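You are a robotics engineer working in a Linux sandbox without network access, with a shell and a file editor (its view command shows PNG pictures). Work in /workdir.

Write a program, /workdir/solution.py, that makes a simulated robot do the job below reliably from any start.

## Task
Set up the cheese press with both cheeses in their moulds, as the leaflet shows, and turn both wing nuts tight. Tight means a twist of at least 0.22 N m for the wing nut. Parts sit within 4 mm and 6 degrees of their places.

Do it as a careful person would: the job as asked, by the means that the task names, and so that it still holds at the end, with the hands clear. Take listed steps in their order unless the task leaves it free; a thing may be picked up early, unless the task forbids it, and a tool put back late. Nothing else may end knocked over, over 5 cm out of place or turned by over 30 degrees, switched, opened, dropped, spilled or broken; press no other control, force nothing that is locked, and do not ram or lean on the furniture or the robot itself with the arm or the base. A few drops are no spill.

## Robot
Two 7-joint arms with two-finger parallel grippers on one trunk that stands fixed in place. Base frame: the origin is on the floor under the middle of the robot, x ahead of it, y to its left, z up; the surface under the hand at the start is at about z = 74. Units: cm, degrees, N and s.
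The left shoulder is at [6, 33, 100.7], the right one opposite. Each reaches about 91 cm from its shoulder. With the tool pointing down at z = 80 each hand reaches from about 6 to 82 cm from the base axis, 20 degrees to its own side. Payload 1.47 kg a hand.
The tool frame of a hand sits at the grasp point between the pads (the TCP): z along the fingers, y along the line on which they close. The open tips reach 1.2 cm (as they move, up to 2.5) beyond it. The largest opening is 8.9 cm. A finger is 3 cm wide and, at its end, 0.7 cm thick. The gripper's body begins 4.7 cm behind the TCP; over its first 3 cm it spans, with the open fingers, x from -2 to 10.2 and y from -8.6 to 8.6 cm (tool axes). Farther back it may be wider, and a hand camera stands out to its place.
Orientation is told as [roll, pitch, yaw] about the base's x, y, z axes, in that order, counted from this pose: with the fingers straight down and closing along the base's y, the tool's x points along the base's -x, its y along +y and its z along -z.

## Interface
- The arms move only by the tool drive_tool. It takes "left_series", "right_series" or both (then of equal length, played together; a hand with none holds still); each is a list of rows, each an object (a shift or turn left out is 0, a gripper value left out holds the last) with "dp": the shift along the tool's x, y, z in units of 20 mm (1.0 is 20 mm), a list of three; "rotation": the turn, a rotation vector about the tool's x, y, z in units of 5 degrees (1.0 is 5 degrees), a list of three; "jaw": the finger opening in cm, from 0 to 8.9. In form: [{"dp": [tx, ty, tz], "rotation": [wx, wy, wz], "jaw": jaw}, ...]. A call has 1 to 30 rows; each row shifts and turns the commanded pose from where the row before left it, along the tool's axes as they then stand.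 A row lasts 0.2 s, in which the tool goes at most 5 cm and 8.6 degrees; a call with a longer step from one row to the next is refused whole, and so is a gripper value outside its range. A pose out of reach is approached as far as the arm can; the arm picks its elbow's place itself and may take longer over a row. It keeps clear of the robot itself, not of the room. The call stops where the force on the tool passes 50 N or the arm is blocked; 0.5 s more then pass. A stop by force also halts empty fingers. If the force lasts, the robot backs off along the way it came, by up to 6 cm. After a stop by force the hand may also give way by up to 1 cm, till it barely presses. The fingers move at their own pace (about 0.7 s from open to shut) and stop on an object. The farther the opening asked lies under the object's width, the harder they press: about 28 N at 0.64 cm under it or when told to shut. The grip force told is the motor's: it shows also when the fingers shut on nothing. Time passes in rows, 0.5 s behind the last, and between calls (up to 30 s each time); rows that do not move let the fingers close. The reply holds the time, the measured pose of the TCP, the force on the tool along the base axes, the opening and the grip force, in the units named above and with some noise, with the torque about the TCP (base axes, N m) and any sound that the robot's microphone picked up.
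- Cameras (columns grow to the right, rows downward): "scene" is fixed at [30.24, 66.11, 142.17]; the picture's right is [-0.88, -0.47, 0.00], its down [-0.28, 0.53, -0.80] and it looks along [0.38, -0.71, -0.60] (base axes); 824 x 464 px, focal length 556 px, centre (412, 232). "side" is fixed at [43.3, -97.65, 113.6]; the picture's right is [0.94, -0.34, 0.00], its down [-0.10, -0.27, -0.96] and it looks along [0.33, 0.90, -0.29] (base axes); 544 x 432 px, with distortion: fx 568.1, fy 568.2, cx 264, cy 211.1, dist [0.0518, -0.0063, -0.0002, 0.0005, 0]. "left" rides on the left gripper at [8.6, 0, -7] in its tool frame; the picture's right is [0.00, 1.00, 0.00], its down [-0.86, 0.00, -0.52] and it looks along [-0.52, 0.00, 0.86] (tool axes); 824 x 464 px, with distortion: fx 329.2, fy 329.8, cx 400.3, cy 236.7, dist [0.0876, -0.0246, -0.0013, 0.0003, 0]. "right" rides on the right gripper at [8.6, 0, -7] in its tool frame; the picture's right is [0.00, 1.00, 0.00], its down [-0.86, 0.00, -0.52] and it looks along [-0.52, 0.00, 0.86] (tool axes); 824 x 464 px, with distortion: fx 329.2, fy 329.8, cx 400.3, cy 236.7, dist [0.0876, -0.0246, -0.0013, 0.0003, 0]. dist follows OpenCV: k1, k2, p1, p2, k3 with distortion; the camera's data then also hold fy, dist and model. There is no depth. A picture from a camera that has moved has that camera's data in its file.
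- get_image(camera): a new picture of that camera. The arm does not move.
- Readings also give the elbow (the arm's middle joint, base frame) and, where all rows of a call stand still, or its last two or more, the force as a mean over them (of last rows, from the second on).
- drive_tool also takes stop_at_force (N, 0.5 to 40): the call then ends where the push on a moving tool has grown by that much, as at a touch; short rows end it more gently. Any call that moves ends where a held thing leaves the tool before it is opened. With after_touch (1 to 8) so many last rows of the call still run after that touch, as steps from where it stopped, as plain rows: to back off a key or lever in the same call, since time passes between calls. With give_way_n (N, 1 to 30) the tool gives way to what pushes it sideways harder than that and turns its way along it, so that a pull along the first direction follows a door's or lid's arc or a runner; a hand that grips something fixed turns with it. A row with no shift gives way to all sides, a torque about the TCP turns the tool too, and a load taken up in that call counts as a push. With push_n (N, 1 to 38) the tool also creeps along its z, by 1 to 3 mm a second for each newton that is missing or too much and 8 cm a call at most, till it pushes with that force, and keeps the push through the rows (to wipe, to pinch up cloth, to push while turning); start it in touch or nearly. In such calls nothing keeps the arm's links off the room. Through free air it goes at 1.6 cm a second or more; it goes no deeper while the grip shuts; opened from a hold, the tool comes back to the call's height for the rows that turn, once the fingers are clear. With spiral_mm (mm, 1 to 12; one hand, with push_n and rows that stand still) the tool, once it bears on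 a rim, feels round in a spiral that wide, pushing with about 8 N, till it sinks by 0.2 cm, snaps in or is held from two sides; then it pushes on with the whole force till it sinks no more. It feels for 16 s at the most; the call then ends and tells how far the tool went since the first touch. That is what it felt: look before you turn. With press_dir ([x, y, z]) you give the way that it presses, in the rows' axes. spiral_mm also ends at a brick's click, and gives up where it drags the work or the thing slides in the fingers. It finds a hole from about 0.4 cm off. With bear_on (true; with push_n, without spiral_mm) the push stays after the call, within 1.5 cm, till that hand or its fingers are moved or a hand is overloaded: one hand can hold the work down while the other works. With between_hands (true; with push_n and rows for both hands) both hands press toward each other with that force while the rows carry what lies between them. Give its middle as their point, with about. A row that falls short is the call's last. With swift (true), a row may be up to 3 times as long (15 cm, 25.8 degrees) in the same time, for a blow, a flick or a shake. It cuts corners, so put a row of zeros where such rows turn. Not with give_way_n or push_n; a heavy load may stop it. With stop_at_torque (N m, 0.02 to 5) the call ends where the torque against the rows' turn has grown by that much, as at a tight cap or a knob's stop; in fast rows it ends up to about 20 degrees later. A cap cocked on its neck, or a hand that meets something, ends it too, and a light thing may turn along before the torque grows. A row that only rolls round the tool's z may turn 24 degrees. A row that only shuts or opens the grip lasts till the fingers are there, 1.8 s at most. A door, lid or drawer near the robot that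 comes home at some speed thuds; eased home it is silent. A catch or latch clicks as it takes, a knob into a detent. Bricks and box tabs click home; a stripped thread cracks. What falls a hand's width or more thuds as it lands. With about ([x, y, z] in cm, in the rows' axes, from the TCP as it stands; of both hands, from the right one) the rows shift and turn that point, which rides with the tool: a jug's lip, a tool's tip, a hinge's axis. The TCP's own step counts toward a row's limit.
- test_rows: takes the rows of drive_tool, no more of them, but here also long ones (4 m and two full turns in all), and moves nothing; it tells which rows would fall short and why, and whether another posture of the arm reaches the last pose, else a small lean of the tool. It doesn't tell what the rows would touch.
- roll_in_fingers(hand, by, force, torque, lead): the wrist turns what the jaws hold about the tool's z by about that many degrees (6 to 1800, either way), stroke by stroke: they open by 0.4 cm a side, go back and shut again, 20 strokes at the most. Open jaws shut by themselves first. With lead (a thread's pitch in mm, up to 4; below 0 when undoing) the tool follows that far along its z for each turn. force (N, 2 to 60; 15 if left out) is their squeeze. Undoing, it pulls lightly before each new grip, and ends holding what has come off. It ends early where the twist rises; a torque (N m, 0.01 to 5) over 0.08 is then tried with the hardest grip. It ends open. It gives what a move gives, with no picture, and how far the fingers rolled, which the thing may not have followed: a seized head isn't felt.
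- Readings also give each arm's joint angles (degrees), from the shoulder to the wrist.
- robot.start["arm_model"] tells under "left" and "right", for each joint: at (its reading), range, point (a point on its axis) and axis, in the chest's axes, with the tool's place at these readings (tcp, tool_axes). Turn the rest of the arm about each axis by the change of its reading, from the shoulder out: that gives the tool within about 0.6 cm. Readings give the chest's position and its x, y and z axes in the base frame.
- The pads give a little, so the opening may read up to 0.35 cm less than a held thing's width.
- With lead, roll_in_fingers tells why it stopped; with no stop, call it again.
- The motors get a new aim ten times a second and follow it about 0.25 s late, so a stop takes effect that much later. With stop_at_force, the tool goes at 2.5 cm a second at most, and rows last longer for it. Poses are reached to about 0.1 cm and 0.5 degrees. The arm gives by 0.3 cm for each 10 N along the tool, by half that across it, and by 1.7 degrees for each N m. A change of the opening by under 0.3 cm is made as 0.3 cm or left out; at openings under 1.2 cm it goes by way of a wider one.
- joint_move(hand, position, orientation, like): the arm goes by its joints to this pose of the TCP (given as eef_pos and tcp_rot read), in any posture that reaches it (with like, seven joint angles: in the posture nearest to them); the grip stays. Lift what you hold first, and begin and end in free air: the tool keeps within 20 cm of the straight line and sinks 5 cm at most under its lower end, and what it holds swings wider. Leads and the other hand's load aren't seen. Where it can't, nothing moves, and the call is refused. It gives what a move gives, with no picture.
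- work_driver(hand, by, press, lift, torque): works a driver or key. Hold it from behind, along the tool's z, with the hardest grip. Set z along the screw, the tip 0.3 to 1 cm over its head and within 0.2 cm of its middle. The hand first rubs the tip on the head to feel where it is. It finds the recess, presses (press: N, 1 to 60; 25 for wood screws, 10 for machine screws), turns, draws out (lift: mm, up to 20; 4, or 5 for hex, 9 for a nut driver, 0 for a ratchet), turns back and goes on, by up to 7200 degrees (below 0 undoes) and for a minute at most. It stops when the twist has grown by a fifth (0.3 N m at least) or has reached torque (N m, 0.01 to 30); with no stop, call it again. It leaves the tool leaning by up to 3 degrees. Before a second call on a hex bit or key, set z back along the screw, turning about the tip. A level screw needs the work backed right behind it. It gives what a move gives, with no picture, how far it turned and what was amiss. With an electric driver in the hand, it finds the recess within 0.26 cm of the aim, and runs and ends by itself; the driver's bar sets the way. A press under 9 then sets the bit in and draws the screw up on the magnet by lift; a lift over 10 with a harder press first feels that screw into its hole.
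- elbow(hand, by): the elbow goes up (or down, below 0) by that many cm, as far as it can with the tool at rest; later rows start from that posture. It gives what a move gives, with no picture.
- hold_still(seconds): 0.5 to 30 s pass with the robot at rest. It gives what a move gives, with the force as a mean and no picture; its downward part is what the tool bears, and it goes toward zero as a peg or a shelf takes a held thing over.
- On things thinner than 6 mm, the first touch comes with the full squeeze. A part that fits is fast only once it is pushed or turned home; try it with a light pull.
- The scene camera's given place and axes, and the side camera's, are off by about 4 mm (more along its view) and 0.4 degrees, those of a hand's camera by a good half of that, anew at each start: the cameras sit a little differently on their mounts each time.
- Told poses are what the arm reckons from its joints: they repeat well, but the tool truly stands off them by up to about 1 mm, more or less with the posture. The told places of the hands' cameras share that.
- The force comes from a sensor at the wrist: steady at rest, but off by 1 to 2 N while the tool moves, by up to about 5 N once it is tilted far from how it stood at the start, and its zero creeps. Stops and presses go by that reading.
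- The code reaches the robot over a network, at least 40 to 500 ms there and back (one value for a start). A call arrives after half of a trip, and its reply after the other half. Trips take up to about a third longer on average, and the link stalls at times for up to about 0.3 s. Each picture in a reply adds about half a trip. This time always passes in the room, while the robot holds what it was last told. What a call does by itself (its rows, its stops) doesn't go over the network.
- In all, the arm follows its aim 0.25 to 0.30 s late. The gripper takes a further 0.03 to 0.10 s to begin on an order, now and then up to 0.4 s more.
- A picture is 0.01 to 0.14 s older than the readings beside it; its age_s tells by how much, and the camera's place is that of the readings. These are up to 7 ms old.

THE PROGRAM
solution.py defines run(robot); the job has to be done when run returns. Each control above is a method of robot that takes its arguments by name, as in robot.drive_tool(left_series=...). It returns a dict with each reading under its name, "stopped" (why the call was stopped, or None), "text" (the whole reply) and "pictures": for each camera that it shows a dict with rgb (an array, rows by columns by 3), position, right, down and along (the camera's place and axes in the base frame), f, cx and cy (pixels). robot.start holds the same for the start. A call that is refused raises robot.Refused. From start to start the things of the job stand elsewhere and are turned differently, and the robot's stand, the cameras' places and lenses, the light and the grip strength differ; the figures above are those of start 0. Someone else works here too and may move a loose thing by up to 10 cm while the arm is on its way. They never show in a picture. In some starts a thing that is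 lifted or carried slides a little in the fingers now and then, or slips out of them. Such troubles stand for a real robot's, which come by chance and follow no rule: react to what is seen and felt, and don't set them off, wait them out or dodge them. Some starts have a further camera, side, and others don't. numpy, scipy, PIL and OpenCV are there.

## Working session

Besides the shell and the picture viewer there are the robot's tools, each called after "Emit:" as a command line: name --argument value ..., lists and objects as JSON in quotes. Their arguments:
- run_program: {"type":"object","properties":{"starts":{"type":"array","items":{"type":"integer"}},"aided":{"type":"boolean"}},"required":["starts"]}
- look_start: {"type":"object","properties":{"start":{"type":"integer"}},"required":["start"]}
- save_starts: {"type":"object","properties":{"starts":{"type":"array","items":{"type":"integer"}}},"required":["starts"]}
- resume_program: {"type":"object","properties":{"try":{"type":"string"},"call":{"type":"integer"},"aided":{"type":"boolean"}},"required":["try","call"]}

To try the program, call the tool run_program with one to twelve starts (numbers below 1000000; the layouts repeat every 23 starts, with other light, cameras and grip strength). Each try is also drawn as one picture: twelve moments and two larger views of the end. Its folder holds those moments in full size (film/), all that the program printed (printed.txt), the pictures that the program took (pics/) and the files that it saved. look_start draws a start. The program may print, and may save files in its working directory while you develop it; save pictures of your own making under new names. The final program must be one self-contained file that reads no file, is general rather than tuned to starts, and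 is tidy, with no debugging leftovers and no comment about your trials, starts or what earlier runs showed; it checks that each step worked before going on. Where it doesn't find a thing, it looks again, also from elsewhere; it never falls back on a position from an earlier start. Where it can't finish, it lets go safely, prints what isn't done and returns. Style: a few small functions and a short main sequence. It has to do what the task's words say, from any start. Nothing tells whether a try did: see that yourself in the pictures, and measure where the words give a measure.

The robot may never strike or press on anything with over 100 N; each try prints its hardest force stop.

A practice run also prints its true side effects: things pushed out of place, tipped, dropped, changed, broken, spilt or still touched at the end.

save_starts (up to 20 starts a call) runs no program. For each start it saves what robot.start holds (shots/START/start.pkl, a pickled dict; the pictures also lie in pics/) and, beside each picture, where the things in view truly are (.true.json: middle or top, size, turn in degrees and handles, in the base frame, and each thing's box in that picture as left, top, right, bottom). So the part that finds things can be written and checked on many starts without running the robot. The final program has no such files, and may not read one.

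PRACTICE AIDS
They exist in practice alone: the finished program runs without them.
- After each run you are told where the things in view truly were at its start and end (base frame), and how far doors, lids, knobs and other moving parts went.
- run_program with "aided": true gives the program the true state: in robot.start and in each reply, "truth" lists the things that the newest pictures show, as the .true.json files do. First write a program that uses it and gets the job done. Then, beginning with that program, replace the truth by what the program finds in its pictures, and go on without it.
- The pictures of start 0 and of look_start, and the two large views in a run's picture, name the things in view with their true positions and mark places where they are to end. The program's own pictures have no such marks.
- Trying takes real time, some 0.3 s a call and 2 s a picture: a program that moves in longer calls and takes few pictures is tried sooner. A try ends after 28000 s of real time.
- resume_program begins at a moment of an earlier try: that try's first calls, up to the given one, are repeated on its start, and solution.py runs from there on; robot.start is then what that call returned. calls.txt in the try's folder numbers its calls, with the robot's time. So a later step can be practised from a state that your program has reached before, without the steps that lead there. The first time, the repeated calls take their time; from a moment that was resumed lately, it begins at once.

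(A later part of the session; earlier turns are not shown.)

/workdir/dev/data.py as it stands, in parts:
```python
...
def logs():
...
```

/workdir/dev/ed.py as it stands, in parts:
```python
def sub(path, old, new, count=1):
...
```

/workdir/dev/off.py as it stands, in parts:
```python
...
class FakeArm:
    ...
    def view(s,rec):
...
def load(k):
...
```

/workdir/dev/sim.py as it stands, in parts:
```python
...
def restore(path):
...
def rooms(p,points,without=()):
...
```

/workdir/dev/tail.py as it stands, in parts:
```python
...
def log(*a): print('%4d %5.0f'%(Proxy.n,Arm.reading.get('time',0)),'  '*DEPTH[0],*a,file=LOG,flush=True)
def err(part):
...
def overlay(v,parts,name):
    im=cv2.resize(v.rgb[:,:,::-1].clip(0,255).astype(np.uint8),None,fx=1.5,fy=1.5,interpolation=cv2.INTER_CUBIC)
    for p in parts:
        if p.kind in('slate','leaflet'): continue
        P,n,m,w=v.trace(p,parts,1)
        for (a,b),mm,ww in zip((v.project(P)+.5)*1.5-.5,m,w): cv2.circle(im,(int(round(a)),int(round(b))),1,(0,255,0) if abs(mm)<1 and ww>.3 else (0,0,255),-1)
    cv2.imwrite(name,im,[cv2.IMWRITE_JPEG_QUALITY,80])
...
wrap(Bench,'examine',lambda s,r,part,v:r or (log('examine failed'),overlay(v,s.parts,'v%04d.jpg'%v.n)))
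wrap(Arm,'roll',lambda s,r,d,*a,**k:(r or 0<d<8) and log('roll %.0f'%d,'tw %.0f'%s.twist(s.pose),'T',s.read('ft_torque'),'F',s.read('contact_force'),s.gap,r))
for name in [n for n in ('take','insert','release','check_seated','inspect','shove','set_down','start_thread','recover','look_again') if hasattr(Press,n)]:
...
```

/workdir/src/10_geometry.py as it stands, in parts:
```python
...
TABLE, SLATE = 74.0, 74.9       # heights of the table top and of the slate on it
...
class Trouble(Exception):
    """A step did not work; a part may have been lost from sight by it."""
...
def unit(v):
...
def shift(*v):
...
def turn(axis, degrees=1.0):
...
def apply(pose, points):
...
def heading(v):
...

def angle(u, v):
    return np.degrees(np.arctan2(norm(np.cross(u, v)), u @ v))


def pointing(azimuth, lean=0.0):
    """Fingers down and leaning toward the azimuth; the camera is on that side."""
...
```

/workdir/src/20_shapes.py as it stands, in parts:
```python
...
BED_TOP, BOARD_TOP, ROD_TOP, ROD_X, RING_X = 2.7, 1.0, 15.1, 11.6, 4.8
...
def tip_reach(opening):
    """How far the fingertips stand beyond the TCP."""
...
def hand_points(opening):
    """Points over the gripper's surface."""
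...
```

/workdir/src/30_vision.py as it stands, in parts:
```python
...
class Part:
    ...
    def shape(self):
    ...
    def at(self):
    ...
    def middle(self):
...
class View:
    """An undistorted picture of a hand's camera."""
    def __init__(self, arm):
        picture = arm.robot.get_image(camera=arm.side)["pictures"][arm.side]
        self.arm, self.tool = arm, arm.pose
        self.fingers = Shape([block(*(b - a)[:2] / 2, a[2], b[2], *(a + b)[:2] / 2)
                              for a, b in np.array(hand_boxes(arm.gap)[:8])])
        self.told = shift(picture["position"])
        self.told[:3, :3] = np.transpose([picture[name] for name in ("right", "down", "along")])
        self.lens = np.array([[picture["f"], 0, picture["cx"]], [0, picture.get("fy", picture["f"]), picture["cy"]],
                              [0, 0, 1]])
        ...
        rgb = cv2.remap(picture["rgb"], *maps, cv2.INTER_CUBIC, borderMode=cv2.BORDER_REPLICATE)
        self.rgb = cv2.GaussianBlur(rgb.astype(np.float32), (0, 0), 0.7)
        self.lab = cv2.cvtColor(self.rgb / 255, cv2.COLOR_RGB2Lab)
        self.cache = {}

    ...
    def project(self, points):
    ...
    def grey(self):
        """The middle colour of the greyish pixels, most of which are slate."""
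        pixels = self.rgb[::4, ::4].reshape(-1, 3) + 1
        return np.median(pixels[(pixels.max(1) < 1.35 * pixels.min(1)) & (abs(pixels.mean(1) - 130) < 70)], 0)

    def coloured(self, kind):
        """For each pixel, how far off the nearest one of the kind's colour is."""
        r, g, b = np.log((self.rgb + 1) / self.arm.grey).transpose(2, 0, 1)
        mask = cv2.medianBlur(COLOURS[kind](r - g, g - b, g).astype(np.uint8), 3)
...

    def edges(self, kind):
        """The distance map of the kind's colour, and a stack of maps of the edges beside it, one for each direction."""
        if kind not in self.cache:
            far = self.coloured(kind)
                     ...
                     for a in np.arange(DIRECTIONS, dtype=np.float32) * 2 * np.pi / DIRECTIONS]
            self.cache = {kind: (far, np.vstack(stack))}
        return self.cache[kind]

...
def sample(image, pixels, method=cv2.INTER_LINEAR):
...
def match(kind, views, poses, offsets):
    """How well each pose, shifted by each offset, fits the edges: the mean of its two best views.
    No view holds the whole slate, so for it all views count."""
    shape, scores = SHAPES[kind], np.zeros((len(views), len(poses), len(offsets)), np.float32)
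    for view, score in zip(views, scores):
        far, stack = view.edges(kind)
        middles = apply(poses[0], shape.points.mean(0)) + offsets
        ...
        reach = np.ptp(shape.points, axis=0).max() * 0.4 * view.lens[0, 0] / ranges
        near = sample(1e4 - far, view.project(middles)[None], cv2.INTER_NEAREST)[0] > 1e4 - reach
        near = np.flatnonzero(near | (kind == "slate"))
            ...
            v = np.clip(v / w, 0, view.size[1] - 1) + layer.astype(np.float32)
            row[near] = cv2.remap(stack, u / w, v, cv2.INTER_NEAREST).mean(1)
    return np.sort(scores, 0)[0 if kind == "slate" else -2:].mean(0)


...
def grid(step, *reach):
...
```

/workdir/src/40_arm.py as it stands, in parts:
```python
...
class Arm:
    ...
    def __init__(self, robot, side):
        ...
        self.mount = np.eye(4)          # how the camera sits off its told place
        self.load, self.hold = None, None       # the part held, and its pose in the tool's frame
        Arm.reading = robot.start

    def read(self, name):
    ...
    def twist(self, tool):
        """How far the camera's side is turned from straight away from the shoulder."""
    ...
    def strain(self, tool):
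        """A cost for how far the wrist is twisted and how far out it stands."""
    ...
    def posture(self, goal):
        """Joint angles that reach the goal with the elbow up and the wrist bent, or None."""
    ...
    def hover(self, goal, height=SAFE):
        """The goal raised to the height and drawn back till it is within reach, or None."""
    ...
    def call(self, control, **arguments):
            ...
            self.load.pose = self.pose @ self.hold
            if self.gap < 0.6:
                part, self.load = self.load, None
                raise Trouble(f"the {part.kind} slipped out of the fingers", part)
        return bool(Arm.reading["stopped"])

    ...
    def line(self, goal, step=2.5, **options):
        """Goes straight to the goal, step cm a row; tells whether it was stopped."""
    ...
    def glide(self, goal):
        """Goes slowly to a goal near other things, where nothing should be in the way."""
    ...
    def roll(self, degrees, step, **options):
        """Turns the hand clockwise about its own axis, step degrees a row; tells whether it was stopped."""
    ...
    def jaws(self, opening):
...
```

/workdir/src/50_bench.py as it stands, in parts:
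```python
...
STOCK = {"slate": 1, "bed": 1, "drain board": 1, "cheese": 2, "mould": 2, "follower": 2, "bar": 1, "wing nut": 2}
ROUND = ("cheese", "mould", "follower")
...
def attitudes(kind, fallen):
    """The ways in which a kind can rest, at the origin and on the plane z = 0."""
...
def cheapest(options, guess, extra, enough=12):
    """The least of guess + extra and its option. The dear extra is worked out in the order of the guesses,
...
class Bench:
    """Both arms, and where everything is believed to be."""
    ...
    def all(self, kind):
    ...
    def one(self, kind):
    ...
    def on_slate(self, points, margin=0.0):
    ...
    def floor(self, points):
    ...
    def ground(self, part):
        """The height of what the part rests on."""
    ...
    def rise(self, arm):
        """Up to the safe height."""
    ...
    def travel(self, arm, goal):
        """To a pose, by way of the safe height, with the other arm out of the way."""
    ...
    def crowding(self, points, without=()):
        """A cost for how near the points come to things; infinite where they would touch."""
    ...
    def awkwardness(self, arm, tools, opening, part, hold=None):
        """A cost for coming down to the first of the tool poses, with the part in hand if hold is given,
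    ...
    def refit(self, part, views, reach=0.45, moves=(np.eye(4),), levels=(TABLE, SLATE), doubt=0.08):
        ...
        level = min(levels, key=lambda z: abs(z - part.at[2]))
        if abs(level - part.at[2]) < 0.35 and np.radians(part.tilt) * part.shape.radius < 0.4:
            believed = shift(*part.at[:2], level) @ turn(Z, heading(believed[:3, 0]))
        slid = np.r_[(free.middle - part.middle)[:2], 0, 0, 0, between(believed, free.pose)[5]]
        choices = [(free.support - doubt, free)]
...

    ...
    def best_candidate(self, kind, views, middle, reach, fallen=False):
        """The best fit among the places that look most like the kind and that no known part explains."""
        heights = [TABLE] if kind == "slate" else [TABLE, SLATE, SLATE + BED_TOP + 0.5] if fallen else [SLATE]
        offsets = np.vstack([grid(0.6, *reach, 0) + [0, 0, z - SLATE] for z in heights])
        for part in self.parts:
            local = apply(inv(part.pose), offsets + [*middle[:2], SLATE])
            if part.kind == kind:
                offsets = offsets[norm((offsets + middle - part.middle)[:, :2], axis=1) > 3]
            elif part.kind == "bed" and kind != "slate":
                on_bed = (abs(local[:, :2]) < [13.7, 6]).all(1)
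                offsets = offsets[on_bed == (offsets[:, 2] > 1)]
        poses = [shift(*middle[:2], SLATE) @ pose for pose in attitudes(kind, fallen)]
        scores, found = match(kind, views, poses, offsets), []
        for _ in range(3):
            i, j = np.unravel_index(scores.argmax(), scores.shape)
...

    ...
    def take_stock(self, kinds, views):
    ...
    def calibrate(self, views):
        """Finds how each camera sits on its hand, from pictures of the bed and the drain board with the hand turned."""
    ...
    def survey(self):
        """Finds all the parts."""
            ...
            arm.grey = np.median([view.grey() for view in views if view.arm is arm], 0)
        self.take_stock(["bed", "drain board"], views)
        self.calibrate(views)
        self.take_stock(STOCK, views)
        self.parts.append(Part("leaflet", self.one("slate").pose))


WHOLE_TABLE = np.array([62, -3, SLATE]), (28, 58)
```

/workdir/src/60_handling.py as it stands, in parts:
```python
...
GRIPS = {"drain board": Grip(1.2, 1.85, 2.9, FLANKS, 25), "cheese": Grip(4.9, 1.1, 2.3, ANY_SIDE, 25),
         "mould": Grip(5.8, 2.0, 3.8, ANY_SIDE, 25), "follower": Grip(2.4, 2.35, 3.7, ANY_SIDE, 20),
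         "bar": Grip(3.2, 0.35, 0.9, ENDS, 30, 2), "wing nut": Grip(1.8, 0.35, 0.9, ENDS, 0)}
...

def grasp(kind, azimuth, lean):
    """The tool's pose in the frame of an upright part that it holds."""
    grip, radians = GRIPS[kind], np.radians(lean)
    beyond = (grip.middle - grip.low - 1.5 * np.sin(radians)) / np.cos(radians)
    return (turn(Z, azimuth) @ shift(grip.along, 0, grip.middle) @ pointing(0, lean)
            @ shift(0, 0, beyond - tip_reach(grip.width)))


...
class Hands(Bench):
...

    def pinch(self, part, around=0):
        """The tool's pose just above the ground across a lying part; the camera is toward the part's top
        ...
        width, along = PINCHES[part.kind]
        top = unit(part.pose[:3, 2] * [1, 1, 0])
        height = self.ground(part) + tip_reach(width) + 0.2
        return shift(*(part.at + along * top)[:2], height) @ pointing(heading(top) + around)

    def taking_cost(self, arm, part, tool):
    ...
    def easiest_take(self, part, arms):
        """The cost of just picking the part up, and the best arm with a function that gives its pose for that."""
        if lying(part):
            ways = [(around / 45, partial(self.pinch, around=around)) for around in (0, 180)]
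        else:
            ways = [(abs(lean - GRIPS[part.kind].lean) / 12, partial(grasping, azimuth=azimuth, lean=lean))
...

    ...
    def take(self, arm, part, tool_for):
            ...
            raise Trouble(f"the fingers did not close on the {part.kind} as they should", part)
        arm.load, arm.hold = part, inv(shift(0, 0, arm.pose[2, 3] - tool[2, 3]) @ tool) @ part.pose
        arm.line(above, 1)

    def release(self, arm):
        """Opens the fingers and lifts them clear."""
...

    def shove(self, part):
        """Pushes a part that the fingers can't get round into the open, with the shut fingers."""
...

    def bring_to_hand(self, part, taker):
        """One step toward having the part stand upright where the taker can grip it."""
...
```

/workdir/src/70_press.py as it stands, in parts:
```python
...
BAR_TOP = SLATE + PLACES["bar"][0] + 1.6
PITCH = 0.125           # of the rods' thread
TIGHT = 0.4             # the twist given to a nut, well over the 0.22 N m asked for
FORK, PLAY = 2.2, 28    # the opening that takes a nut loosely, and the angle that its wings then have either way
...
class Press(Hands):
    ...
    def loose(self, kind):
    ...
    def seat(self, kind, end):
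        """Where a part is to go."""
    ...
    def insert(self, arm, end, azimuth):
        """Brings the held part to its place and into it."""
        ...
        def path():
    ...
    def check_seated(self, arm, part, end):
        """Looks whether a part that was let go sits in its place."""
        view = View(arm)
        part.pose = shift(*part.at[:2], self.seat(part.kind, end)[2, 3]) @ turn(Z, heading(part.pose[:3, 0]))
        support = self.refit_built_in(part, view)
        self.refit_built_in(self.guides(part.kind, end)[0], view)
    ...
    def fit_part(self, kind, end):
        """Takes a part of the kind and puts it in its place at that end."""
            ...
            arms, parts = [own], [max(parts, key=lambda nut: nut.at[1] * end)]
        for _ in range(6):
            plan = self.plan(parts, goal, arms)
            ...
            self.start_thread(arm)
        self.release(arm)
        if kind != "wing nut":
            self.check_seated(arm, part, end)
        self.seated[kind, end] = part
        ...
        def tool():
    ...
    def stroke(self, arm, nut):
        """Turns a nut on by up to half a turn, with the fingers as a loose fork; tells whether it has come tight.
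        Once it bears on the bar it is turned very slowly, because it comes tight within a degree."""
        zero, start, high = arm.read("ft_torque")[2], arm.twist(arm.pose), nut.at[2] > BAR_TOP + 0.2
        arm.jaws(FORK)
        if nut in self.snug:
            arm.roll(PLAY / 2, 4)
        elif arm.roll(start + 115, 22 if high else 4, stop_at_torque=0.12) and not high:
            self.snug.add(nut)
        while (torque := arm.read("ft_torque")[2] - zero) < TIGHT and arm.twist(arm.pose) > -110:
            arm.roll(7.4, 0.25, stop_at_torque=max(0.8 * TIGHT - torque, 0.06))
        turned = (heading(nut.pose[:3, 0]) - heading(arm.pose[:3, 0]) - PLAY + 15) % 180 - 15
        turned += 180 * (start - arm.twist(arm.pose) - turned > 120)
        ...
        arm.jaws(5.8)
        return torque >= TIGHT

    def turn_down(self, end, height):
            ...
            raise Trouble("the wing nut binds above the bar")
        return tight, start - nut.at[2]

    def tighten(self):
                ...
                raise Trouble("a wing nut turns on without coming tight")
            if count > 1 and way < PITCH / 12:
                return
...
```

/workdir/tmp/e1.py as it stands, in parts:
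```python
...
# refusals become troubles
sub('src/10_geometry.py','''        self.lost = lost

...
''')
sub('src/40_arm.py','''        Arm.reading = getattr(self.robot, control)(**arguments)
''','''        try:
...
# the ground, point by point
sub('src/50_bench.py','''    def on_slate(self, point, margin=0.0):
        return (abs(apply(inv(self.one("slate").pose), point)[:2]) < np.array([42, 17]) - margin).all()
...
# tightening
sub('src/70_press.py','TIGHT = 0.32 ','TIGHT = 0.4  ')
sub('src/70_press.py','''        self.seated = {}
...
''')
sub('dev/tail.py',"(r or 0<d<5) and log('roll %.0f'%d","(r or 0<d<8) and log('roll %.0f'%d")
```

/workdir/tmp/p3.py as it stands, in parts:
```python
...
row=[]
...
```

View /workdir/tmp/a.png

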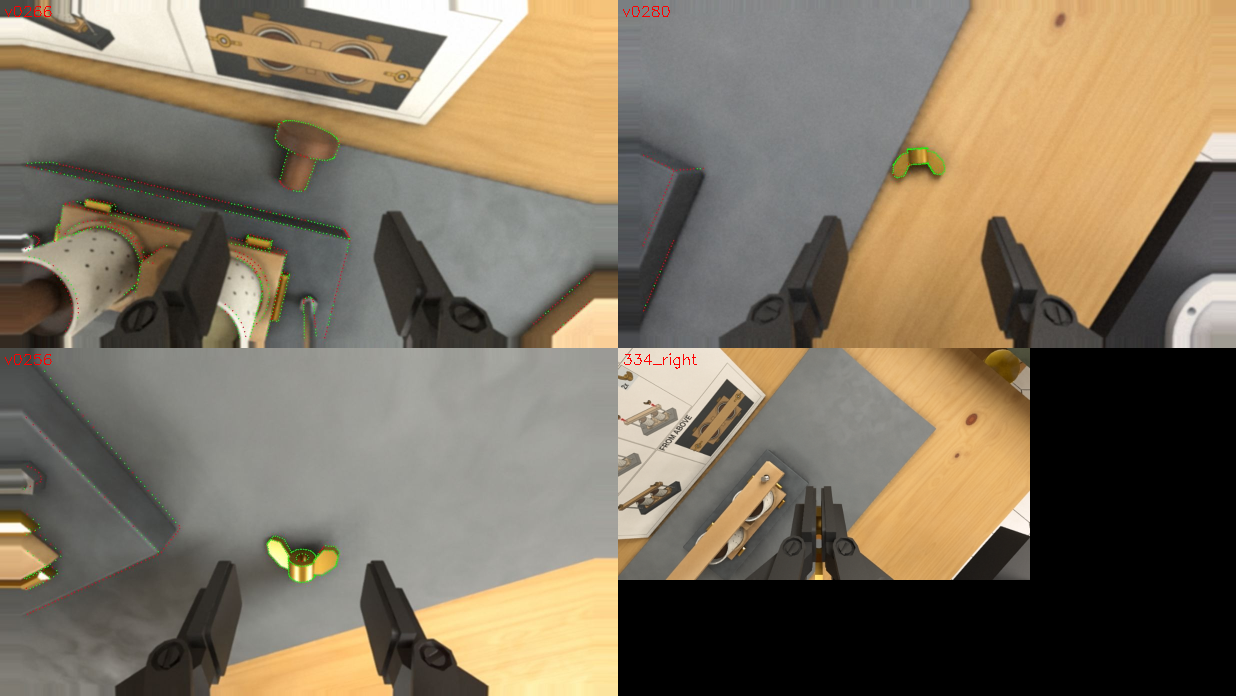

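```bash
cd /workdir; cat dev/data.py; ls tmp/*.py | tr '\n' ' '; cat tmp/p3.py; grep -A14 "^15 \|^15$" tmp/lay.txt | grep -i leaf; grep -i leaf tmp/lay.txt | head -30 | cut -c1-70; cat > tmp/d1.py <<'E'
exec(open('/workdir/dev/sim.py').read())
p=restore('runs/020_start4/ck0280.pkl')
part=min(p.loose('wing nut'),key=lambda n:n.at[1]); print(part.at, apply(inv(p.one('slate').pose),part.middle))
self=p
def stroke(option):
    arm, azimuth, side = option
    way = turn(Z, azimuth)[:3, 0]
    behind = part.middle + way * (((part.points - part.middle) @ way).min() - 1.3)
    near_slate = self.on_slate(behind, -2.5)
    start = shift(*behind[:2], max(self.ground(part), SLATE * near_slate) + 0.25 + tip_reach(0))
    start = start @ pointing(azimuth + side)
    return [shift(0, 0, part.shape.height + 2) @ start, start, shift(6 * way) @ start], 4 * way
for az in range(0,360,20):
  for side in (-90,90):
    tools,way=stroke((p.arms[1],az,side)); moved=Part(part.kind, shift(way) @ part.pose)
    hand=apply(self.pinch(moved), hand_points(6.2))
    sb=self.on_slate(moved.middle, -9) and not self.on_slate(moved.middle, -3)
    if sb: print(az,side,self.crowding(hand,[part]),rooms(p,hand,[part]),self.crowding(moved.points + 0.4 * Z, [part]),self.awkwardness(p.arms[1], tools, 0, part),[p.arms[1].posture(t) is not None for t in tools],p.arms[1].hover(tools[0]) is not None)
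print(p.arms[1].limits)
E
OMP_NUM_THREADS=1 python3 tmp/d1.py
```

```text
import glob,pickle,sys
import numpy as np
NAMES={'press bed':'bed','drain board':'drain board','cheese mould':'mould','small round cheese':'cheese','follower':'follower','press bar':'bar','wing nut':'wing nut','cheese press parts board':'slate'}
def logs():
    out={}
    for f in sorted(glob.glob('/workdir/runs/009_*/log.pkl')+glob.glob('/workdir/runs/010_*/log.pkl')):
        out[int(f.split('start')[1].split('/')[0])]=f
    return dict(sorted(out.items()))
tmp/ba.py tmp/cam.py tmp/col.py tmp/d1.py tmp/d2.py tmp/dims.py tmp/e1.py tmp/fitdim.py tmp/leaf.py tmp/m.py tmp/mont.py tmp/p1.py tmp/p2.py tmp/p3.py tmp/t1.py tmp/t10.py tmp/t2.py tmp/t3.py tmp/t4.py tmp/t5.py tmp/t6.py tmp/t7.py tmp/t8.py tmp/t9.py tmp/x1.py exec(open('/workdir/dev/sim.py').read())
STEPS = [("drain board", 0), ("cheese", -1), ("cheese", 1), ("mould", -1), ("mould", 1), ("follower", 1),("follower", -1), ("bar", 0),("wing nut",-1),("wing nut",1)]
# a make-believe robot: poses are simply reached
def go(arm,pose):
    Arm.reading=dict(Arm.reading); Arm.reading[arm.side+'_eef_pos']=pose[:3,3]; Arm.reading[arm.side+'_tcp_rot']=Rotation.from_matrix(pose[:3,:3]@FINGERS_DOWN).as_euler('xyz',degrees=True)
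    if arm.load: arm.load.pose=arm.pose@arm.hold
def line(arm,goal,*a,**k): go(arm,goal); return False
Arm.line=line; Arm.swing=line
def jaws(arm,o): Arm.reading=dict(Arm.reading); Arm.reading[arm.side+'_finger_gap']=o
Arm.jaws=jaws
row=[]
def take(s,arm,part,tf):
    t=tf(part); go(arm,t); jaws(arm,width_of(part)); arm.load,arm.hold=part,inv(t)@part.pose; row.append('%s:%s'%(arm.side[0],'pinch%.0f'%heading([-arm.hold[2,2],arm.hold[0,2]]) if lying(part) else '%d/%d'%(angle(t[:3,2],-Z)+.5,arm.twist(t))))
Hands.take=take; Hands.look_closely=lambda *a:True
Arm.feel=lambda arm,goal,f=3:go(arm,shift(0,0,1.5)@goal)
def insert(s,arm,end,az): arm.load.pose=s.seat(arm.load.kind,end); arm.load=None; row.append('|')
Press.insert=insert; Press.start_thread=Press.check_seated=lambda *a:None
_r=Hands.release; Hands.release=lambda s,arm:arm.load and (row.append('@%d,%d,tw%d'%(*arm.load.at[:2],arm.twist(arm.pose))),_r(s,arm))
_s=Hands.shove; Hands.shove=lambda s,p:(row.append('shove'),_s(s,p))
for k in map(int,sys.argv[1:]):
    p=world(k); row.clear(); t=time.time()
    if k==0:
        Bench.view_over=lambda s,arm,pt,az,lean=30,distance=40:[arm.hover(aim(pt,az,lean,distance)) is not None]
        print([p.overview(a) for a in (0,-6,6)],[p.views_around(np.array([x,y,75.])) for x,y in ((40,0),(40,30),(60,0),(80,30),(33,-20))])
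    try:
        for kind,end in STEPS: p.fit_part(kind,end)
    except Trouble as e: row.append('FAIL '+str(e))
    print(k,'%.0fs'%(time.time()-t),' '.join(row).replace(' | ','|'),flush=True)
[ 41.32 -34.22  74.94] [-23.21  18.97   0.77]
120 -90 2.0798831489155223 {'table': np.float64(0.478001194337466), 'slate-10': np.float64(0.48)} 1.209999998065441 inf [True, True, True] True
120 90 2.0798831489155223 {'table': np.float64(0.478001194337466), 'slate-10': np.float64(0.48)} 1.209999998065441 inf [True, True, True] True
140 -90 1.1660617597339216 {'table': np.float64(0.478001194337466), 'slate-10': np.float64(1.15)} 1.209999998065441 inf [True, True, True] True
140 90 1.1660617597339216 {'table': np.float64(0.478001194337466), 'slate-10': np.float64(1.15)} 1.209999998065441 inf [True, True, True] True
160 -90 1.044481558775646 {'table': np.float64(0.478001194337466)} 1.209999998065441 inf [True, True, True] True
160 90 1.044481558775646 {'table': np.float64(0.478001194337466)} 1.209999998065441 inf [True, True, True] True
180 -90 1.044481558775646 {'table': np.float64(0.478001194337466)} 1.209999998065441 inf [True, True, True] True
180 90 1.044481558775646 {'table': np.float64(0.478001194337466)} 1.209999998065441 inf [True, True, True] True
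200 -90 1.044481558775646 {'table': np.float64(0.478001194337466)} 1.209999998065441 inf [True, True, True] True
200 90 1.044481558775646 {'table': np.float64(0.478001194337466)} 1.209999998065441 inf [True, True, True] True
220 -90 1.1035769929650086 {'table': np.float64(0.478001194337466), 'slate-10': np.float64(1.26)} 1.209999998065441 inf [True, True, True] True
220 90 1.1035769929650086 {'table': np.float64(0.478001194337466), 'slate-10': np.float64(1.26)} 1.209999998065441 inf [True, True, True] True
240 -90 2.193219929400364 {'table': np.float64(0.478001194337466), 'slate-10': np.float64(0.43)} 1.209999998065441 inf [True, True, True] True
240 90 2.193219929400364 {'table': np.float64(0.478001194337466), 'slate-10': np.float64(0.43)} 1.209999998065441 inf [True, True, True] True
[[-171.  171.]
 [-112.  114.]
 [-171.  171.]
 [  27.  177.]
 [-171.  171.]
 [ -91.  174.]
 [-171.  171.]]
```

```bash
cd /workdir; python3 - <<'E'
import json,glob,pickle,numpy as np
for k in range(23):
    T={}
    for f in glob.glob(f'shots/{k}/**/*.true.json',recursive=True):
        j=json.load(open(f)); j=j if isinstance(j,list) else j.get('things',j)
        for t in j:
            if 'leaflet' in t['name'] or 'parts board' in t['name']: T[t['name'][13:18]]=(t.get('centre') or t.get('middle'),t.get('yaw'))
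    ck=sorted(glob.glob(f'runs/020_start{k}/ck*.pkl')); s=''
    if ck:
        P=[p for p in pickle.load(open(ck[0],'rb'))['parts'] if p[0]=='slate'][0]; s='est %s yaw %.1f tilt %.2f s%.2f'%(P[1][:3,3].round(2),np.degrees(np.arctan2(P[1][1,0],P[1][0,0])),np.degrees(np.arccos(P[1][2,2])),P[2])
    print(k,T.get('leafl'),T.get('parts'),s)
E
```

```text
0 None ([65.5, -9.5, 74.4], -90.0) 
1 None ([60.5, 0.5, 74.4], -90.0) 
2 None ([64.7, -3.8, 74.4], -90.0) 
3 None ([58.7, -10.3, 74.4], -92.0) est [ 58.67 -10.2   74.  ] yaw 88.2 tilt 0.00 s0.91
4 None ([59.2, -9.8, 74.4], -89.0) est [59.32 -9.86 73.97] yaw 91.2 tilt 0.45 s0.86
5 None ([65.5, 0.5, 74.4], -90.0) 
6 None ([65.5, 5.5, 74.4], -90.0) 
7 None ([60.5, 0.5, 74.4], -90.0) est [60.51  0.5  74.  ] yaw 90.0 tilt 0.00 s0.98
8 None ([59.6, 4.1, 74.4], -91.0) est [59.57  4.14 74.  ] yaw 89.1 tilt 0.00 s0.81
9 None ([60.1, -9.0, 74.4], -89.0) est [60.09 -9.03 74.  ] yaw 90.6 tilt 0.00 s0.96
10 None ([59.6, -0.1, 74.4], -90.0) est [59.59 -0.12 74.  ] yaw 90.2 tilt 0.00 s0.94
11 None ([60.5, -4.5, 74.4], -90.0) est [60.5  -4.47 74.  ] yaw 89.9 tilt 0.00 s0.93
12 None ([60.5, -4.5, 74.4], -90.0) 
13 None ([65.5, 0.5, 74.4], -90.0) est [65.44  0.52 74.  ] yaw 90.1 tilt 0.00 s0.94
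14 None ([60.5, -4.5, 74.4], -90.0) est [60.48 -4.44 74.  ] yaw 90.1 tilt 0.00 s0.96
15 None None est [65.51 -9.46 74.  ] yaw 90.0 tilt 0.00 s0.95
16 None ([65.5, -4.5, 74.4], -90.0) 
17 None ([59.8, 0.6, 74.4], -91.0) 
18 None ([60.5, 5.5, 74.4], -90.0) 
19 None None 
20 None ([60.5, 10.5, 74.4], -90.0) 
21 None ([60.5, -4.5, 74.4], -90.0) 
22 None ([60.5, -4.5, 74.4], -90.0) 
```

```bash
cd /workdir; python3 - <<'E'
import sys; sys.path.insert(0,'dev')
from data import *
for k,f in logs().items():
    L=pickle.load(open(f,'rb')); T={}
    for l in L:
        for t in l['truth']:
            if 'leaflet' in t['name'] or 'parts board' in t['name']: T.setdefault(t['name'][13:18],(t['centre'][:2],t['yaw']))
    print(k,T.get('leafl'),T.get('parts'),end=' | ')
V=pickle.load(open('runs/020_start15/views.pkl','rb'))
print(); print([(v['n'],t['centre'],t['yaw']) for v in V for t in v['truth'] if 'leaflet' in t['name']][:6])
print([l['tag'] for l in L])
E
cat tmp/t10.py | head -40
```

```text
1 ([88.3, -2.4], -90.0) ([60.5, 0.5], -90.0) | 3 ([88.0, -8.4], -90.0) ([58.7, -10.3], -92.0) | 4 ([87.7, -8.4], -90.0) ([59.2, -9.8], -89.0) | 5 ([92.7, 0.5], -90.0) ([65.5, 0.5], -90.0) | 6 ([92.7, 5.5], -90.0) ([65.5, 5.5], -90.0) | 10 ([88.3, -0.4], -90.0) ([59.6, -0.1], -90.0) | 12 ([88.0, -2.0], -89.0) ([60.5, -4.5], -90.0) | 14 ([88.3, -1.9], -90.0) ([60.5, -4.5], -90.0) | 15 ([93.1, -11.1], -89.0) ([65.5, -9.5], -90.0) | 17 ([87.7, 0.5], -90.0) ([59.8, 0.6], -91.0) | 19 ([92.7, 5.5], -90.0) ([64.4, 5.3], -91.0) | 20 ([87.7, 10.5], -90.0) ([60.5, 10.5], -90.0) | 21 ([87.7, -4.5], -90.0) ([60.5, -4.5], -90.0) | 
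[(16, [93.1, -11.1, 87.3], -89.0), (18, [93.1, -11.1, 87.3], -89.0), (20, [93.1, -11.1, 87.3], -89.0), (22, [93.1, -11.1, 87.3], -89.0), (25, [93.1, -11.1, 87.3], -89.0), (27, [93.1, -11.1, 87.3], -89.0)]
['survey', 'survey', 'survey', 'survey', 'bed', 'bed', 'bed', 'nut', 'nut', 'nut', 'small round cheese', 'cheese mould', 'survey', 'survey', 'survey', 'survey', 'bed', 'bed', 'bed', 'nut', 'nut', 'nut', 'follower', 'press bar']
exec(open('dev/off.py').read())
for k in map(int,sys.argv[1:]):
    arms,V=load(k); S=[v for v in V if v.tag=='survey']; tr=S[0].rec['truth']
    M,P=pickle.load(open(f'tmp/cal_{k}.pkl','rb'))
    for s in arms: arms[s].mount=M[s]
    b=Bench.__new__(Bench); b.parts=[Part(*p) for p in P if p[0] in('bed','drain board')]; b.arms=list(arms.values()); t=time.time()
    p=b.best_candidate('slate',S,*WHOLE_TABLE)
    print(k,'%.1fs'%(time.time()-t),p.at,p.support,err(p,tr),flush=True)
```

```bash
cd /workdir; for r in runs/020_start{7,8,9,10,11,13,14} runs/019_start{0,1,12}; do grep " stroke " $r/log.txt | awk '{k=$4; if(!(k in s)){s[k]=1; print}}' | sed -e 's/  */ /g' | cut -c1-95 | tr '\n' '|'; echo; done; cat > tmp/sv.py <<'E'
# offline survey on stored pictures
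exec(open('/workdir/dev/sim.py').read())
import resource
for k in map(int,sys.argv[1:]):
    t=time.time(); arms,V=load(k); S=[v for v in V if v.tag=='survey']; B=[v for v in V if v.tag=='bed']; V=None
    tr={(t['name'],tuple(t['centre'])):t for v in S for t in v.rec['truth']}; tr=list(tr.values())
    b=Bench.__new__(Bench); b.arms=list(arms.values()); it=iter(B[3:]+B[:3])
    b.overview=lambda a:list(S); b.view_over=lambda *a:[next(it)]
    for a in b.arms: a.bearing=lambda p:0
    b.search=lambda p:print('SEARCH',p.kind,p.support)
    b.survey()
    E=[(p.kind,p.support,err(p,tr)) for p in b.parts[:-1]]
    print(k,'%.0fs'%(time.time()-t),'rss',resource.getrusage(0).ru_maxrss//1024,'worst xy %.2f z %.2f'%(max(norm(e[:2]) for *_,e in E if e is not None),max(abs(e[2]) for *_,e in E if e is not None)),'min support %.2f'%min(s for n,s,e in E if n!='bed'),flush=True)
E
OMP_NUM_THREADS=1 python3 tmp/sv.py 4
```

```text
 342 832 stroke l z 90.46 yaw 73 False [(90.5, 76.0), (90.5, -1.0), ([64.1, 0.6, 87.8], 0)]| 391 948 stroke r z 90.43 yaw -67 False [(89.9, -104.0), (90.4, -64.0), ([64.1, 0.6, 87.8], 0)]|
 308 749 stroke l z 90.48 yaw 76 False [(90.5, 77.0), (90.5, -16.0), ([63.1, 4.0, 87.8], 0)]| 362 880 stroke r z 90.42 yaw -63 False [(89.9, 76.0), (90.4, -61.0), ([63.1, 4.0, 87.8], 0)]|
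 334 844 stroke l z 90.49 yaw 65 False [(90.5, 66.0), (90.5, 166.0), ([63.6, -8.9, 87.8], 0)]| 388 977 stroke r z 90.15 yaw 105 False [(89.9, 67.0), (90.4, 102.0), ([63.6, -8.9, 87.8], 0)]|
 331 852 stroke l z 90.52 yaw 72 False [(90.5, 72.0), (90.5, -16.0), ([63.1, -0.2, 87.8], 0)]| 384 978 stroke r z 90.10 yaw -67 False [(89.9, 74.0), (90.4, -70.0), ([63.1, -0.2, 87.8], 0)]|
 434 1208 stroke l z 90.47 yaw 68 False [(90.5, 69.0), (90.5, 172.0), ([61.1, -3.6, 87.8], 0)]| 488 1359 stroke r z 90.47 yaw -70 False [(89.9, 66.0), (90.4, 110.0), ([61.1, -3.6, 87.8], 0)]|
 344 840 stroke l z 90.53 yaw 75 False [(90.5, 75.0), (90.5, 166.0), ([69.1, 0.6, 87.8], 0)]| 402 987 stroke r z 89.98 yaw 112 False [(89.8, -104.0), (90.4, 109.0), ([69.1, 0.6, 87.8], 0)]|
 324 823 stroke l z 90.17 yaw 71 False [(90.5, 72.0), (90.5, 152.0), ([67.2, -3.4, 87.8], 0)]| 358 916 stroke r z 90.26 yaw 110 False [(90.2, -108.0), (90.5, 113.0), ([67.1, -3.4, 87.8], 0)|
 332 719 stroke l z 90.45 yaw 66 False [(90.4, 67.0), (90.5, 161.0), ([67.9, -11.1, 87.8], 0)]| 381 832 stroke r z 90.48 yaw 102 False [(89.9, -114.0), (90.5, 104.0), ([67.9, -11.1, 87.8], 0|
 365 802 stroke l z 90.49 yaw 73 False [(90.5, 73.0), (90.5, 165.0), ([63.9, 0.5, 87.8], 0)]| 419 930 stroke r z 90.40 yaw 113 False [(89.9, 75.0), (90.4, 115.0), ([63.9, 0.5, 87.8], 0)]|
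 372 802 stroke l z 90.41 yaw 69 False [(90.5, 69.0), (90.5, -16.0), ([64.1, -4.6, 87.8], 0)]| 422 917 stroke r z 90.40 yaw -71 False [(90.0, -112.0), (90.4, -68.0), ([64.1, -4.6, 87.8], 0)|
4 35s rss 556 worst xy 0.22 z 0.28 min support 0.60
```

```bash
cd /workdir; cat > tmp/e2.py <<'E'
import sys; sys.path.insert(0,'/workdir/dev')
from ed import sub
V,A,B,H,P='src/30_vision.py','src/40_arm.py','src/50_bench.py','src/60_handling.py','src/70_press.py'
# ---- memory
sub(V,'''        self.rgb = cv2.GaussianBlur(rgb.astype(np.float32), (0, 0), 0.7)
        self.lab = cv2.cvtColor(self.rgb / 255, cv2.COLOR_RGB2Lab)
''','''        rgb = cv2.GaussianBlur(rgb.astype(np.float32), (0, 0), 0.7)
        self.rgb, self.lab = rgb.round().astype(np.uint8), cv2.cvtColor(rgb / 255, cv2.COLOR_RGB2Lab)
''')
sub(V,'self.rgb[::4, ::4].reshape(-1, 3) + 1','self.rgb[::4, ::4].reshape(-1, 3) + 1.0')
sub(V,'np.log((self.rgb + 1) / self.arm.grey)','np.log((self.rgb + 1.0) / self.arm.grey)')
sub(V,'''        """The distance map of the kind's colour, and a stack of maps of the edges beside it, one for each direction."""''',
'''        """A map of nearness to the kind's colour and, stacked, a map of the edges beside it for each direction.
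        Both run from 0 to 255."""''')
sub(V,'self.cache = {kind: (far, np.vstack(stack))}','self.cache = {kind: (np.uint8(255 - far.clip(0, 255)), np.uint8(255 * np.vstack(stack) + 0.5))}')
sub(V,'len(offsets)), np.float32)','len(offsets)), np.float16)')
sub(V,'far, stack = view.edges(kind)','nearness, stack = view.edges(kind)')
sub(V,'near = sample(1e4 - far, view.project(middles)[None], cv2.INTER_NEAREST)[0] > 1e4 - reach','near = sample(nearness, view.project(middles)[None], cv2.INTER_NEAREST)[0] > np.maximum(255 - reach, 0)')
sub(V,'cv2.INTER_NEAREST).mean(1)\n    return np.sort(scores, 0)[0 if kind == "slate" else -2:].mean(0)','cv2.INTER_NEAREST).mean(1)\n    scores.sort(0)\n    return scores[0 if kind == "slate" else -2:].mean(0, np.float32)')
# ---- one layer of places
sub(B,'''        heights = [TABLE] if kind == "slate" else [TABLE, SLATE, SLATE + BED_TOP + 0.5] if fallen else [SLATE]
        offsets = np.vstack([grid(0.6, *reach, 0) + [0, 0, z - SLATE] for z in heights])
        for part in self.parts:
            local = apply(inv(part.pose), offsets + [*middle[:2], SLATE])
            if part.kind == kind:
                offsets = offsets[norm((offsets + middle - part.middle)[:, :2], axis=1) > 3]
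            elif part.kind == "bed" and kind != "slate":
                on_bed = (abs(local[:, :2]) < [13.7, 6]).all(1)
                offsets = offsets[on_bed == (offsets[:, 2] > 1)]
        poses = [shift(*middle[:2], SLATE) @ pose for pose in attitudes(kind, fallen)]
        scores, found = match(kind, views, poses, offsets), []
''','''        middle = np.r_[middle[:2], TABLE if kind == "slate" else SLATE]
        spots = grid(0.6, *reach, 0) + middle
        for part in self.all(kind):
            spots = spots[norm((spots - part.middle)[:, :2], axis=1) > 3]
        if self.all("slate") and kind != "bed":
            on_bed = (abs(apply(inv(self.one("bed").pose), spots)[:, :2]) < [13.7, 6]).all(1)
            spots[:, 2] = self.floor(spots) + on_bed * (BED_TOP + 0.5)
            spots = spots[fallen | ~on_bed]
        offsets, poses = spots - middle, [shift(middle) @ pose for pose in attitudes(kind, fallen)]
        scores, found = match(kind, views, poses, offsets), []
''')
sub(B,'''        if abs(level - part.at[2]) < 0.35 and np.radians(part.tilt) * part.shape.radius < 0.4:
            believed = shift(*part.at[:2], level) @ turn(Z, heading(believed[:3, 0]))
''','''        if abs(level - part.at[2]) < 0.35 and np.radians(part.tilt) * part.shape.radius < 0.4:
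            believed = levelled(believed, level)
''')
sub(B,'''        self.take_stock(["bed", "drain board"], views)
        self.calibrate(views)
        self.take_stock(STOCK, views)
        self.parts.append(Part("leaflet", self.one("slate").pose))
''','''        self.take_stock(["bed", "drain board"], views)
        self.calibrate(views)
        self.take_stock(["slate"], views)
        slate = self.one("slate")
        slate.pose = levelled(slate.pose, TABLE)
        self.take_stock(STOCK, views)
        self.parts.append(Part("leaflet", slate.pose))
''')
sub('src/10_geometry.py','''def angle(u, v):''','''def levelled(pose, height):
    return shift(*pose[:2, 3], height) @ turn(Z, heading(pose[:3, 0]))


def angle(u, v):''')
# ---- slips in the fingers
sub(A,'''        self.load, self.hold = None, None       # the part held, and its pose in the tool's frame
''','''        self.load, self.hold = None, None       # the part held, and its pose in the tool's frame
        self.grip = 0.0                 # the opening with which it is held
''')
sub(A,'''            if self.gap < 0.6:
                part, self.load = self.load, None
                raise Trouble(f"the {part.kind} slipped out of the fingers", part)
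''','''            if self.gap < max(self.grip - 0.7, 0.2):
                part, self.grip = self.load, self.gap
                self.load = part if self.gap >= 0.2 else None
                raise Trouble(f"the {part.kind} slipped {'in' if self.load else 'out of'} the fingers", part)
''')
sub(H,'''        arm.load, arm.hold = part, inv(shift(0, 0, arm.pose[2, 3] - tool[2, 3]) @ tool) @ part.pose
''','''        arm.load, arm.grip = part, arm.gap
        arm.hold = inv(shift(0, 0, arm.pose[2, 3] - tool[2, 3]) @ tool) @ part.pose
''')
# ---- leaning pinches
sub(H,'''def grasp(kind, azimuth, lean):
    """The tool's pose in the frame of an upright part that it holds."""
    grip, radians = GRIPS[kind], np.radians(lean)
    beyond = (grip.middle - grip.low - 1.5 * np.sin(radians)) / np.cos(radians)
    return (turn(Z, azimuth) @ shift(grip.along, 0, grip.middle) @ pointing(0, lean)
            @ shift(0, 0, beyond - tip_reach(grip.width)))
''','''def reaching_past(width, lean, depth):
    """The tool's pose round a point on its axis, with the lowest corner of the fingertips that deep under it."""
    beyond = (depth - 1.5 * np.sin(np.radians(abs(lean)))) / np.cos(np.radians(lean))
    return pointing(0, lean) @ shift(0, 0, beyond - tip_reach(width))


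def grasp(kind, azimuth, lean):
    """The tool's pose in the frame of an upright part that it holds."""
    grip = GRIPS[kind]
    return turn(Z, azimuth) @ shift(grip.along, 0, grip.middle) @ reaching_past(grip.width, lean, grip.middle - grip.low)
''')
sub(H,'''    def pinch(self, part, around=0):''','''    def pinch(self, part, around, lean):''')
sub(H,'''        top = unit(part.pose[:3, 2] * [1, 1, 0])
        height = self.ground(part) + tip_reach(width) + 0.2
        return shift(*(part.at + along * top)[:2], height) @ pointing(heading(top) + around)
''','''        top = unit(part.pose[:3, 2] * [1, 1, 0])
        return (shift(*(part.at + along * top)[:2], self.ground(part) + 2.5) @ turn(Z, heading(top) + around)
                @ reaching_past(width, lean, 2.3))
''')
sub(H,'''            ways = [(around / 45, partial(self.pinch, around=around)) for around in (0, 180)]
''','''            ways = [(around / 45 + abs(lean) / 10, partial(self.pinch, around=around, lean=lean))
                    for around in (0, 180) for lean in ((0, -20, 20, 35) if part.kind in ROUND else (0,))]
''')
s=open('/workdir/'+H).read()
a=s.index('    def shove(self, part):'); b=s.index('    def bring_to_hand')
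s=s[:a]+'''    def way_out(self, part, push):
        """The cost of repeating that push till the part can be picked up."""
        believed, on_slate, cost = part.pose, self.on_slate(part.middle), 0
        try:
            for _ in range(4):
                part.pose = shift(push) @ part.pose
                cost += 4 + self.crowding(part.points + 0.4 * Z, [part])
                if cost == np.inf or not self.on_slate(part.middle, 1.5 if on_slate else -11):
                    break
                if (taking := self.easiest_take(part, self.arms)[0]) < np.inf:
                    return cost + taking
            return np.inf
        finally:
            part.pose = believed

    def shove(self, part):
        """Pushes a part that the fingers can't get round toward the open, with the shut fingers."""
        def stroke(option):
            _, azimuth, side, raised = option
            way = turn(Z, azimuth)[:3, 0]
            behind = part.middle + way * (((part.points - part.middle) @ way).min() - 1.3)
            height = max(self.ground(part), SLATE * self.on_slate(behind, -2.5)) + raised
            start = shift(*behind[:2], height + tip_reach(0)) @ pointing(azimuth + side)
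            return [shift(0, 0, part.shape.height + 2) @ start, start, shift(6 * way) @ start]

        def extra(option):
            cost = self.awkwardness(option[0], stroke(option), 0, part)
            return cost + (cost < np.inf and outlook(option[1]))

        outlook = cache(lambda azimuth: self.way_out(part, 4 * turn(Z, azimuth)[:3, 0]))
        heights = (0.25, BED_TOP + 0.25) if part.kind in ROUND else (0.25,)
        _, best = cheapest(product(self.arms, range(0, 360, 20), (-90, 90), heights),
                           lambda option: option[0].strain(stroke(option)[1]) + 2 * option[3], extra, 30)
        if best is None:
            raise Trouble(f"the {part.kind} can't be got at")
        arm, (above, start, end), way = best[0], stroke(best), turn(Z, best[1])[:3, 0]
        self.rise(arm)
        arm.jaws(0)
        self.travel(arm, above)
        for pose in (start, end):
            arm.glide(pose)
        arm.line(shift(5 * Z - 0.8 * way) @ end, 1)
        part.pose = shift(4 * way) @ part.pose

'''+s[b:]
open('/workdir/'+H,'w').write(s)
# ---- the nut's height, and tightening
sub(P,'''        view = View(arm)
        part.pose = shift(*part.at[:2], self.seat(part.kind, end)[2, 3]) @ turn(Z, heading(part.pose[:3, 0]))
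        support''','''        view = View(arm)
        support''')
sub(P,'''        self.release(arm)
        if kind != "wing nut":''','''        self.release(arm)
        part.pose = levelled(part.pose, goal[2, 3])
        if kind != "wing nut":''')
sub(P,'for _ in range(6):','for _ in range(10):')
sub(P,'TIGHT = 0.4  ','TIGHT = 0.45 ')
sub(P,'''        Once it bears on the bar it is turned very slowly, because it comes tight within a degree."""
        zero, start, high = arm.read("ft_torque")[2], arm.twist(arm.pose), nut.at[2] > BAR_TOP + 0.2
        arm.jaws(FORK)
        if nut in self.snug:
            arm.roll(PLAY / 2, 4)
        elif arm.roll(start + 115, 22 if high else 4, stop_at_torque=0.12) and not high:
            self.snug.add(nut)
        while (torque := arm.read("ft_torque")[2] - zero) < TIGHT and arm.twist(arm.pose) > -110:
            arm.roll(7.4, 0.25, stop_at_torque=max(0.8 * TIGHT - torque, 0.06))
''','''        On the bar a nut turns by jerks, so it counts as tight only if it holds the twist with the hand at rest."""
        def torque():
            return arm.read("ft_torque")[2] - zero

        zero, start, high = arm.read("ft_torque")[2], arm.twist(arm.pose), nut.at[2] > BAR_TOP + 0.2
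        arm.jaws(FORK)
        if nut not in self.snug and arm.roll(start + 115, 22 if high else 4, stop_at_torque=0.12) and not high:
            self.snug.add(nut)
        while torque() < TIGHT and arm.twist(arm.pose) > -110:
            stopped = arm.roll(min(arm.twist(arm.pose) + 115, 44), 1.5, stop_at_torque=max(TIGHT - torque(), 0.15))
            for _ in range(3):
                if stopped and torque() < TIGHT:
                    arm.roll(0.8, 1)
        tight = torque() >= TIGHT
''')
sub(P,'return torque >= TIGHT','return tight')
sub(P,'way < PITCH / 12','way < PITCH / 30')
sub('dev/tail.py',"(r or 0<d<8) and","(r or 0<d<45) and")
sub('dev/tail.py',"v.rgb[:,:,::-1].clip(0,255).astype(np.uint8)","v.rgb[:,:,::-1].copy()")
E
python3 tmp/e2.py; (OMP_NUM_THREADS=1 python3 tmp/sv.py 4 0 1 3 5 6 10 12 > tmp/o1 2>&1 &  OMP_NUM_THREADS=1 python3 tmp/sv.py 14 15 17 19 20 21 > tmp/o2 2>&1; wait); cat tmp/o1 tmp/o2 | cut -c1-200; python3 -c "
import sys; sys.path.insert(0,'dev')
from data import *
print(list(logs()))"
```

```text
4 40s rss 348 worst xy 0.22 z 0.28 min support 0.60
Traceback (most recent call last):
  File "/workdir/tmp/sv.py", line 5, in <module>
    t=time.time(); arms,V=load(k); S=[v for v in V if v.tag=='survey']; B=[v for v in V if v.tag=='bed']; V=None
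                          ~~~~^^^
  File "<string>", line 12, in load
KeyError: 0
14 37s rss 336 worst xy 0.13 z 0.05 min support 0.77
Traceback (most recent call last):
  File "/workdir/tmp/sv.py", line 11, in <module>
    b.survey()
    ~~~~~~~~^^
  File "/workdir/src/50_bench.py", line 253, in survey
    self.calibrate(views)
    ~~~~~~~~~~~~~~^^^^^^^
  File "/workdir/src/50_bench.py", line 241, in calibrate
    for view in self.view_over(arm, top, arm.bearing(top) + twist, lean, 28)]
                ~~~~~~~~~~~~~~^^^^^^^^^^^^^^^^^^^^^^^^^^^^^^^^^^^^^^^^^^^^^^
  File "/workdir/tmp/sv.py", line 8, in <lambda>
    b.overview=lambda a:list(S); b.view_over=lambda *a:[next(it)]
                                                        ~~~~^^^^
StopIteration
[1, 3, 4, 5, 6, 10, 12, 14, 15, 17, 19, 20, 21]
```

```bash
cd /workdir; sed -i 's/it=iter(B\[3:\]+B\[:3\])/it=iter([[v] for v in B])/; s/lambda \*a:\[next(it)\]/lambda *a:next(it,[])/' tmp/sv.py; (OMP_NUM_THREADS=1 python3 tmp/sv.py 1 3 5 6 10 12 > tmp/o1 2>&1 &  OMP_NUM_THREADS=1 python3 tmp/sv.py 15 17 19 20 21 > tmp/o2 2>&1; wait); cat tmp/o1 tmp/o2 | cut -c1-200
cat > tmp/d3.py <<'E'
import sys; a=sys.argv[1:]; sys.argv=sys.argv[:1]
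exec(open('/workdir/tmp/p3.py').read())
for ck,kind,end in (('020_start3/ck0266','follower',-1),('020_start4/ck0280','wing nut',-1),('019_start5/ck0327','wing nut',1)):
    p=restore('runs/%s.pkl'%ck); s=p.one('slate'); s.pose=levelled(s.pose,TABLE); row.clear(); t=time.time()
    try: p.fit_part(kind,end)
    except Trouble as e: row.append('FAIL '+str(e))
    print(ck,'%.0fs'%(time.time()-t),' '.join(row))
E
OMP_NUM_THREADS=1 python3 tmp/d3.py
```

```text
1 41s rss 344 worst xy 0.16 z 0.58 min support 0.55
3 42s rss 427 worst xy 0.12 z 0.38 min support 0.71
5 39s rss 427 worst xy 0.07 z 0.08 min support 0.75
6 36s rss 427 worst xy 0.34 z 0.51 min support 0.69
10 39s rss 427 worst xy 0.11 z 0.08 min support 0.78
12 37s rss 429 worst xy 0.08 z 0.19 min support 0.72
15 41s rss 326 worst xy 27.66 z 1.64 min support 0.80
17 38s rss 402 worst xy 0.11 z 0.16 min support 0.72
19 38s rss 424 worst xy 0.16 z 0.09 min support 0.77
20 35s rss 424 worst xy 0.10 z 0.05 min support 0.79
21 38s rss 424 worst xy 0.14 z 0.14 min support 0.77
020_start3/ck0266 6s r:pinch-90 @48,0,tw0 l:pinch88 @46,-1,tw29 r:20/17 |
020_start4/ck0280 4s shove r:pinch92 @55,-34,tw60 r:0/-32 |
019_start5/ck0327 5s shove l:pinch-87 @57,35,tw-61 l:pinch88 @57,36,tw60 l:5/-34 |
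```

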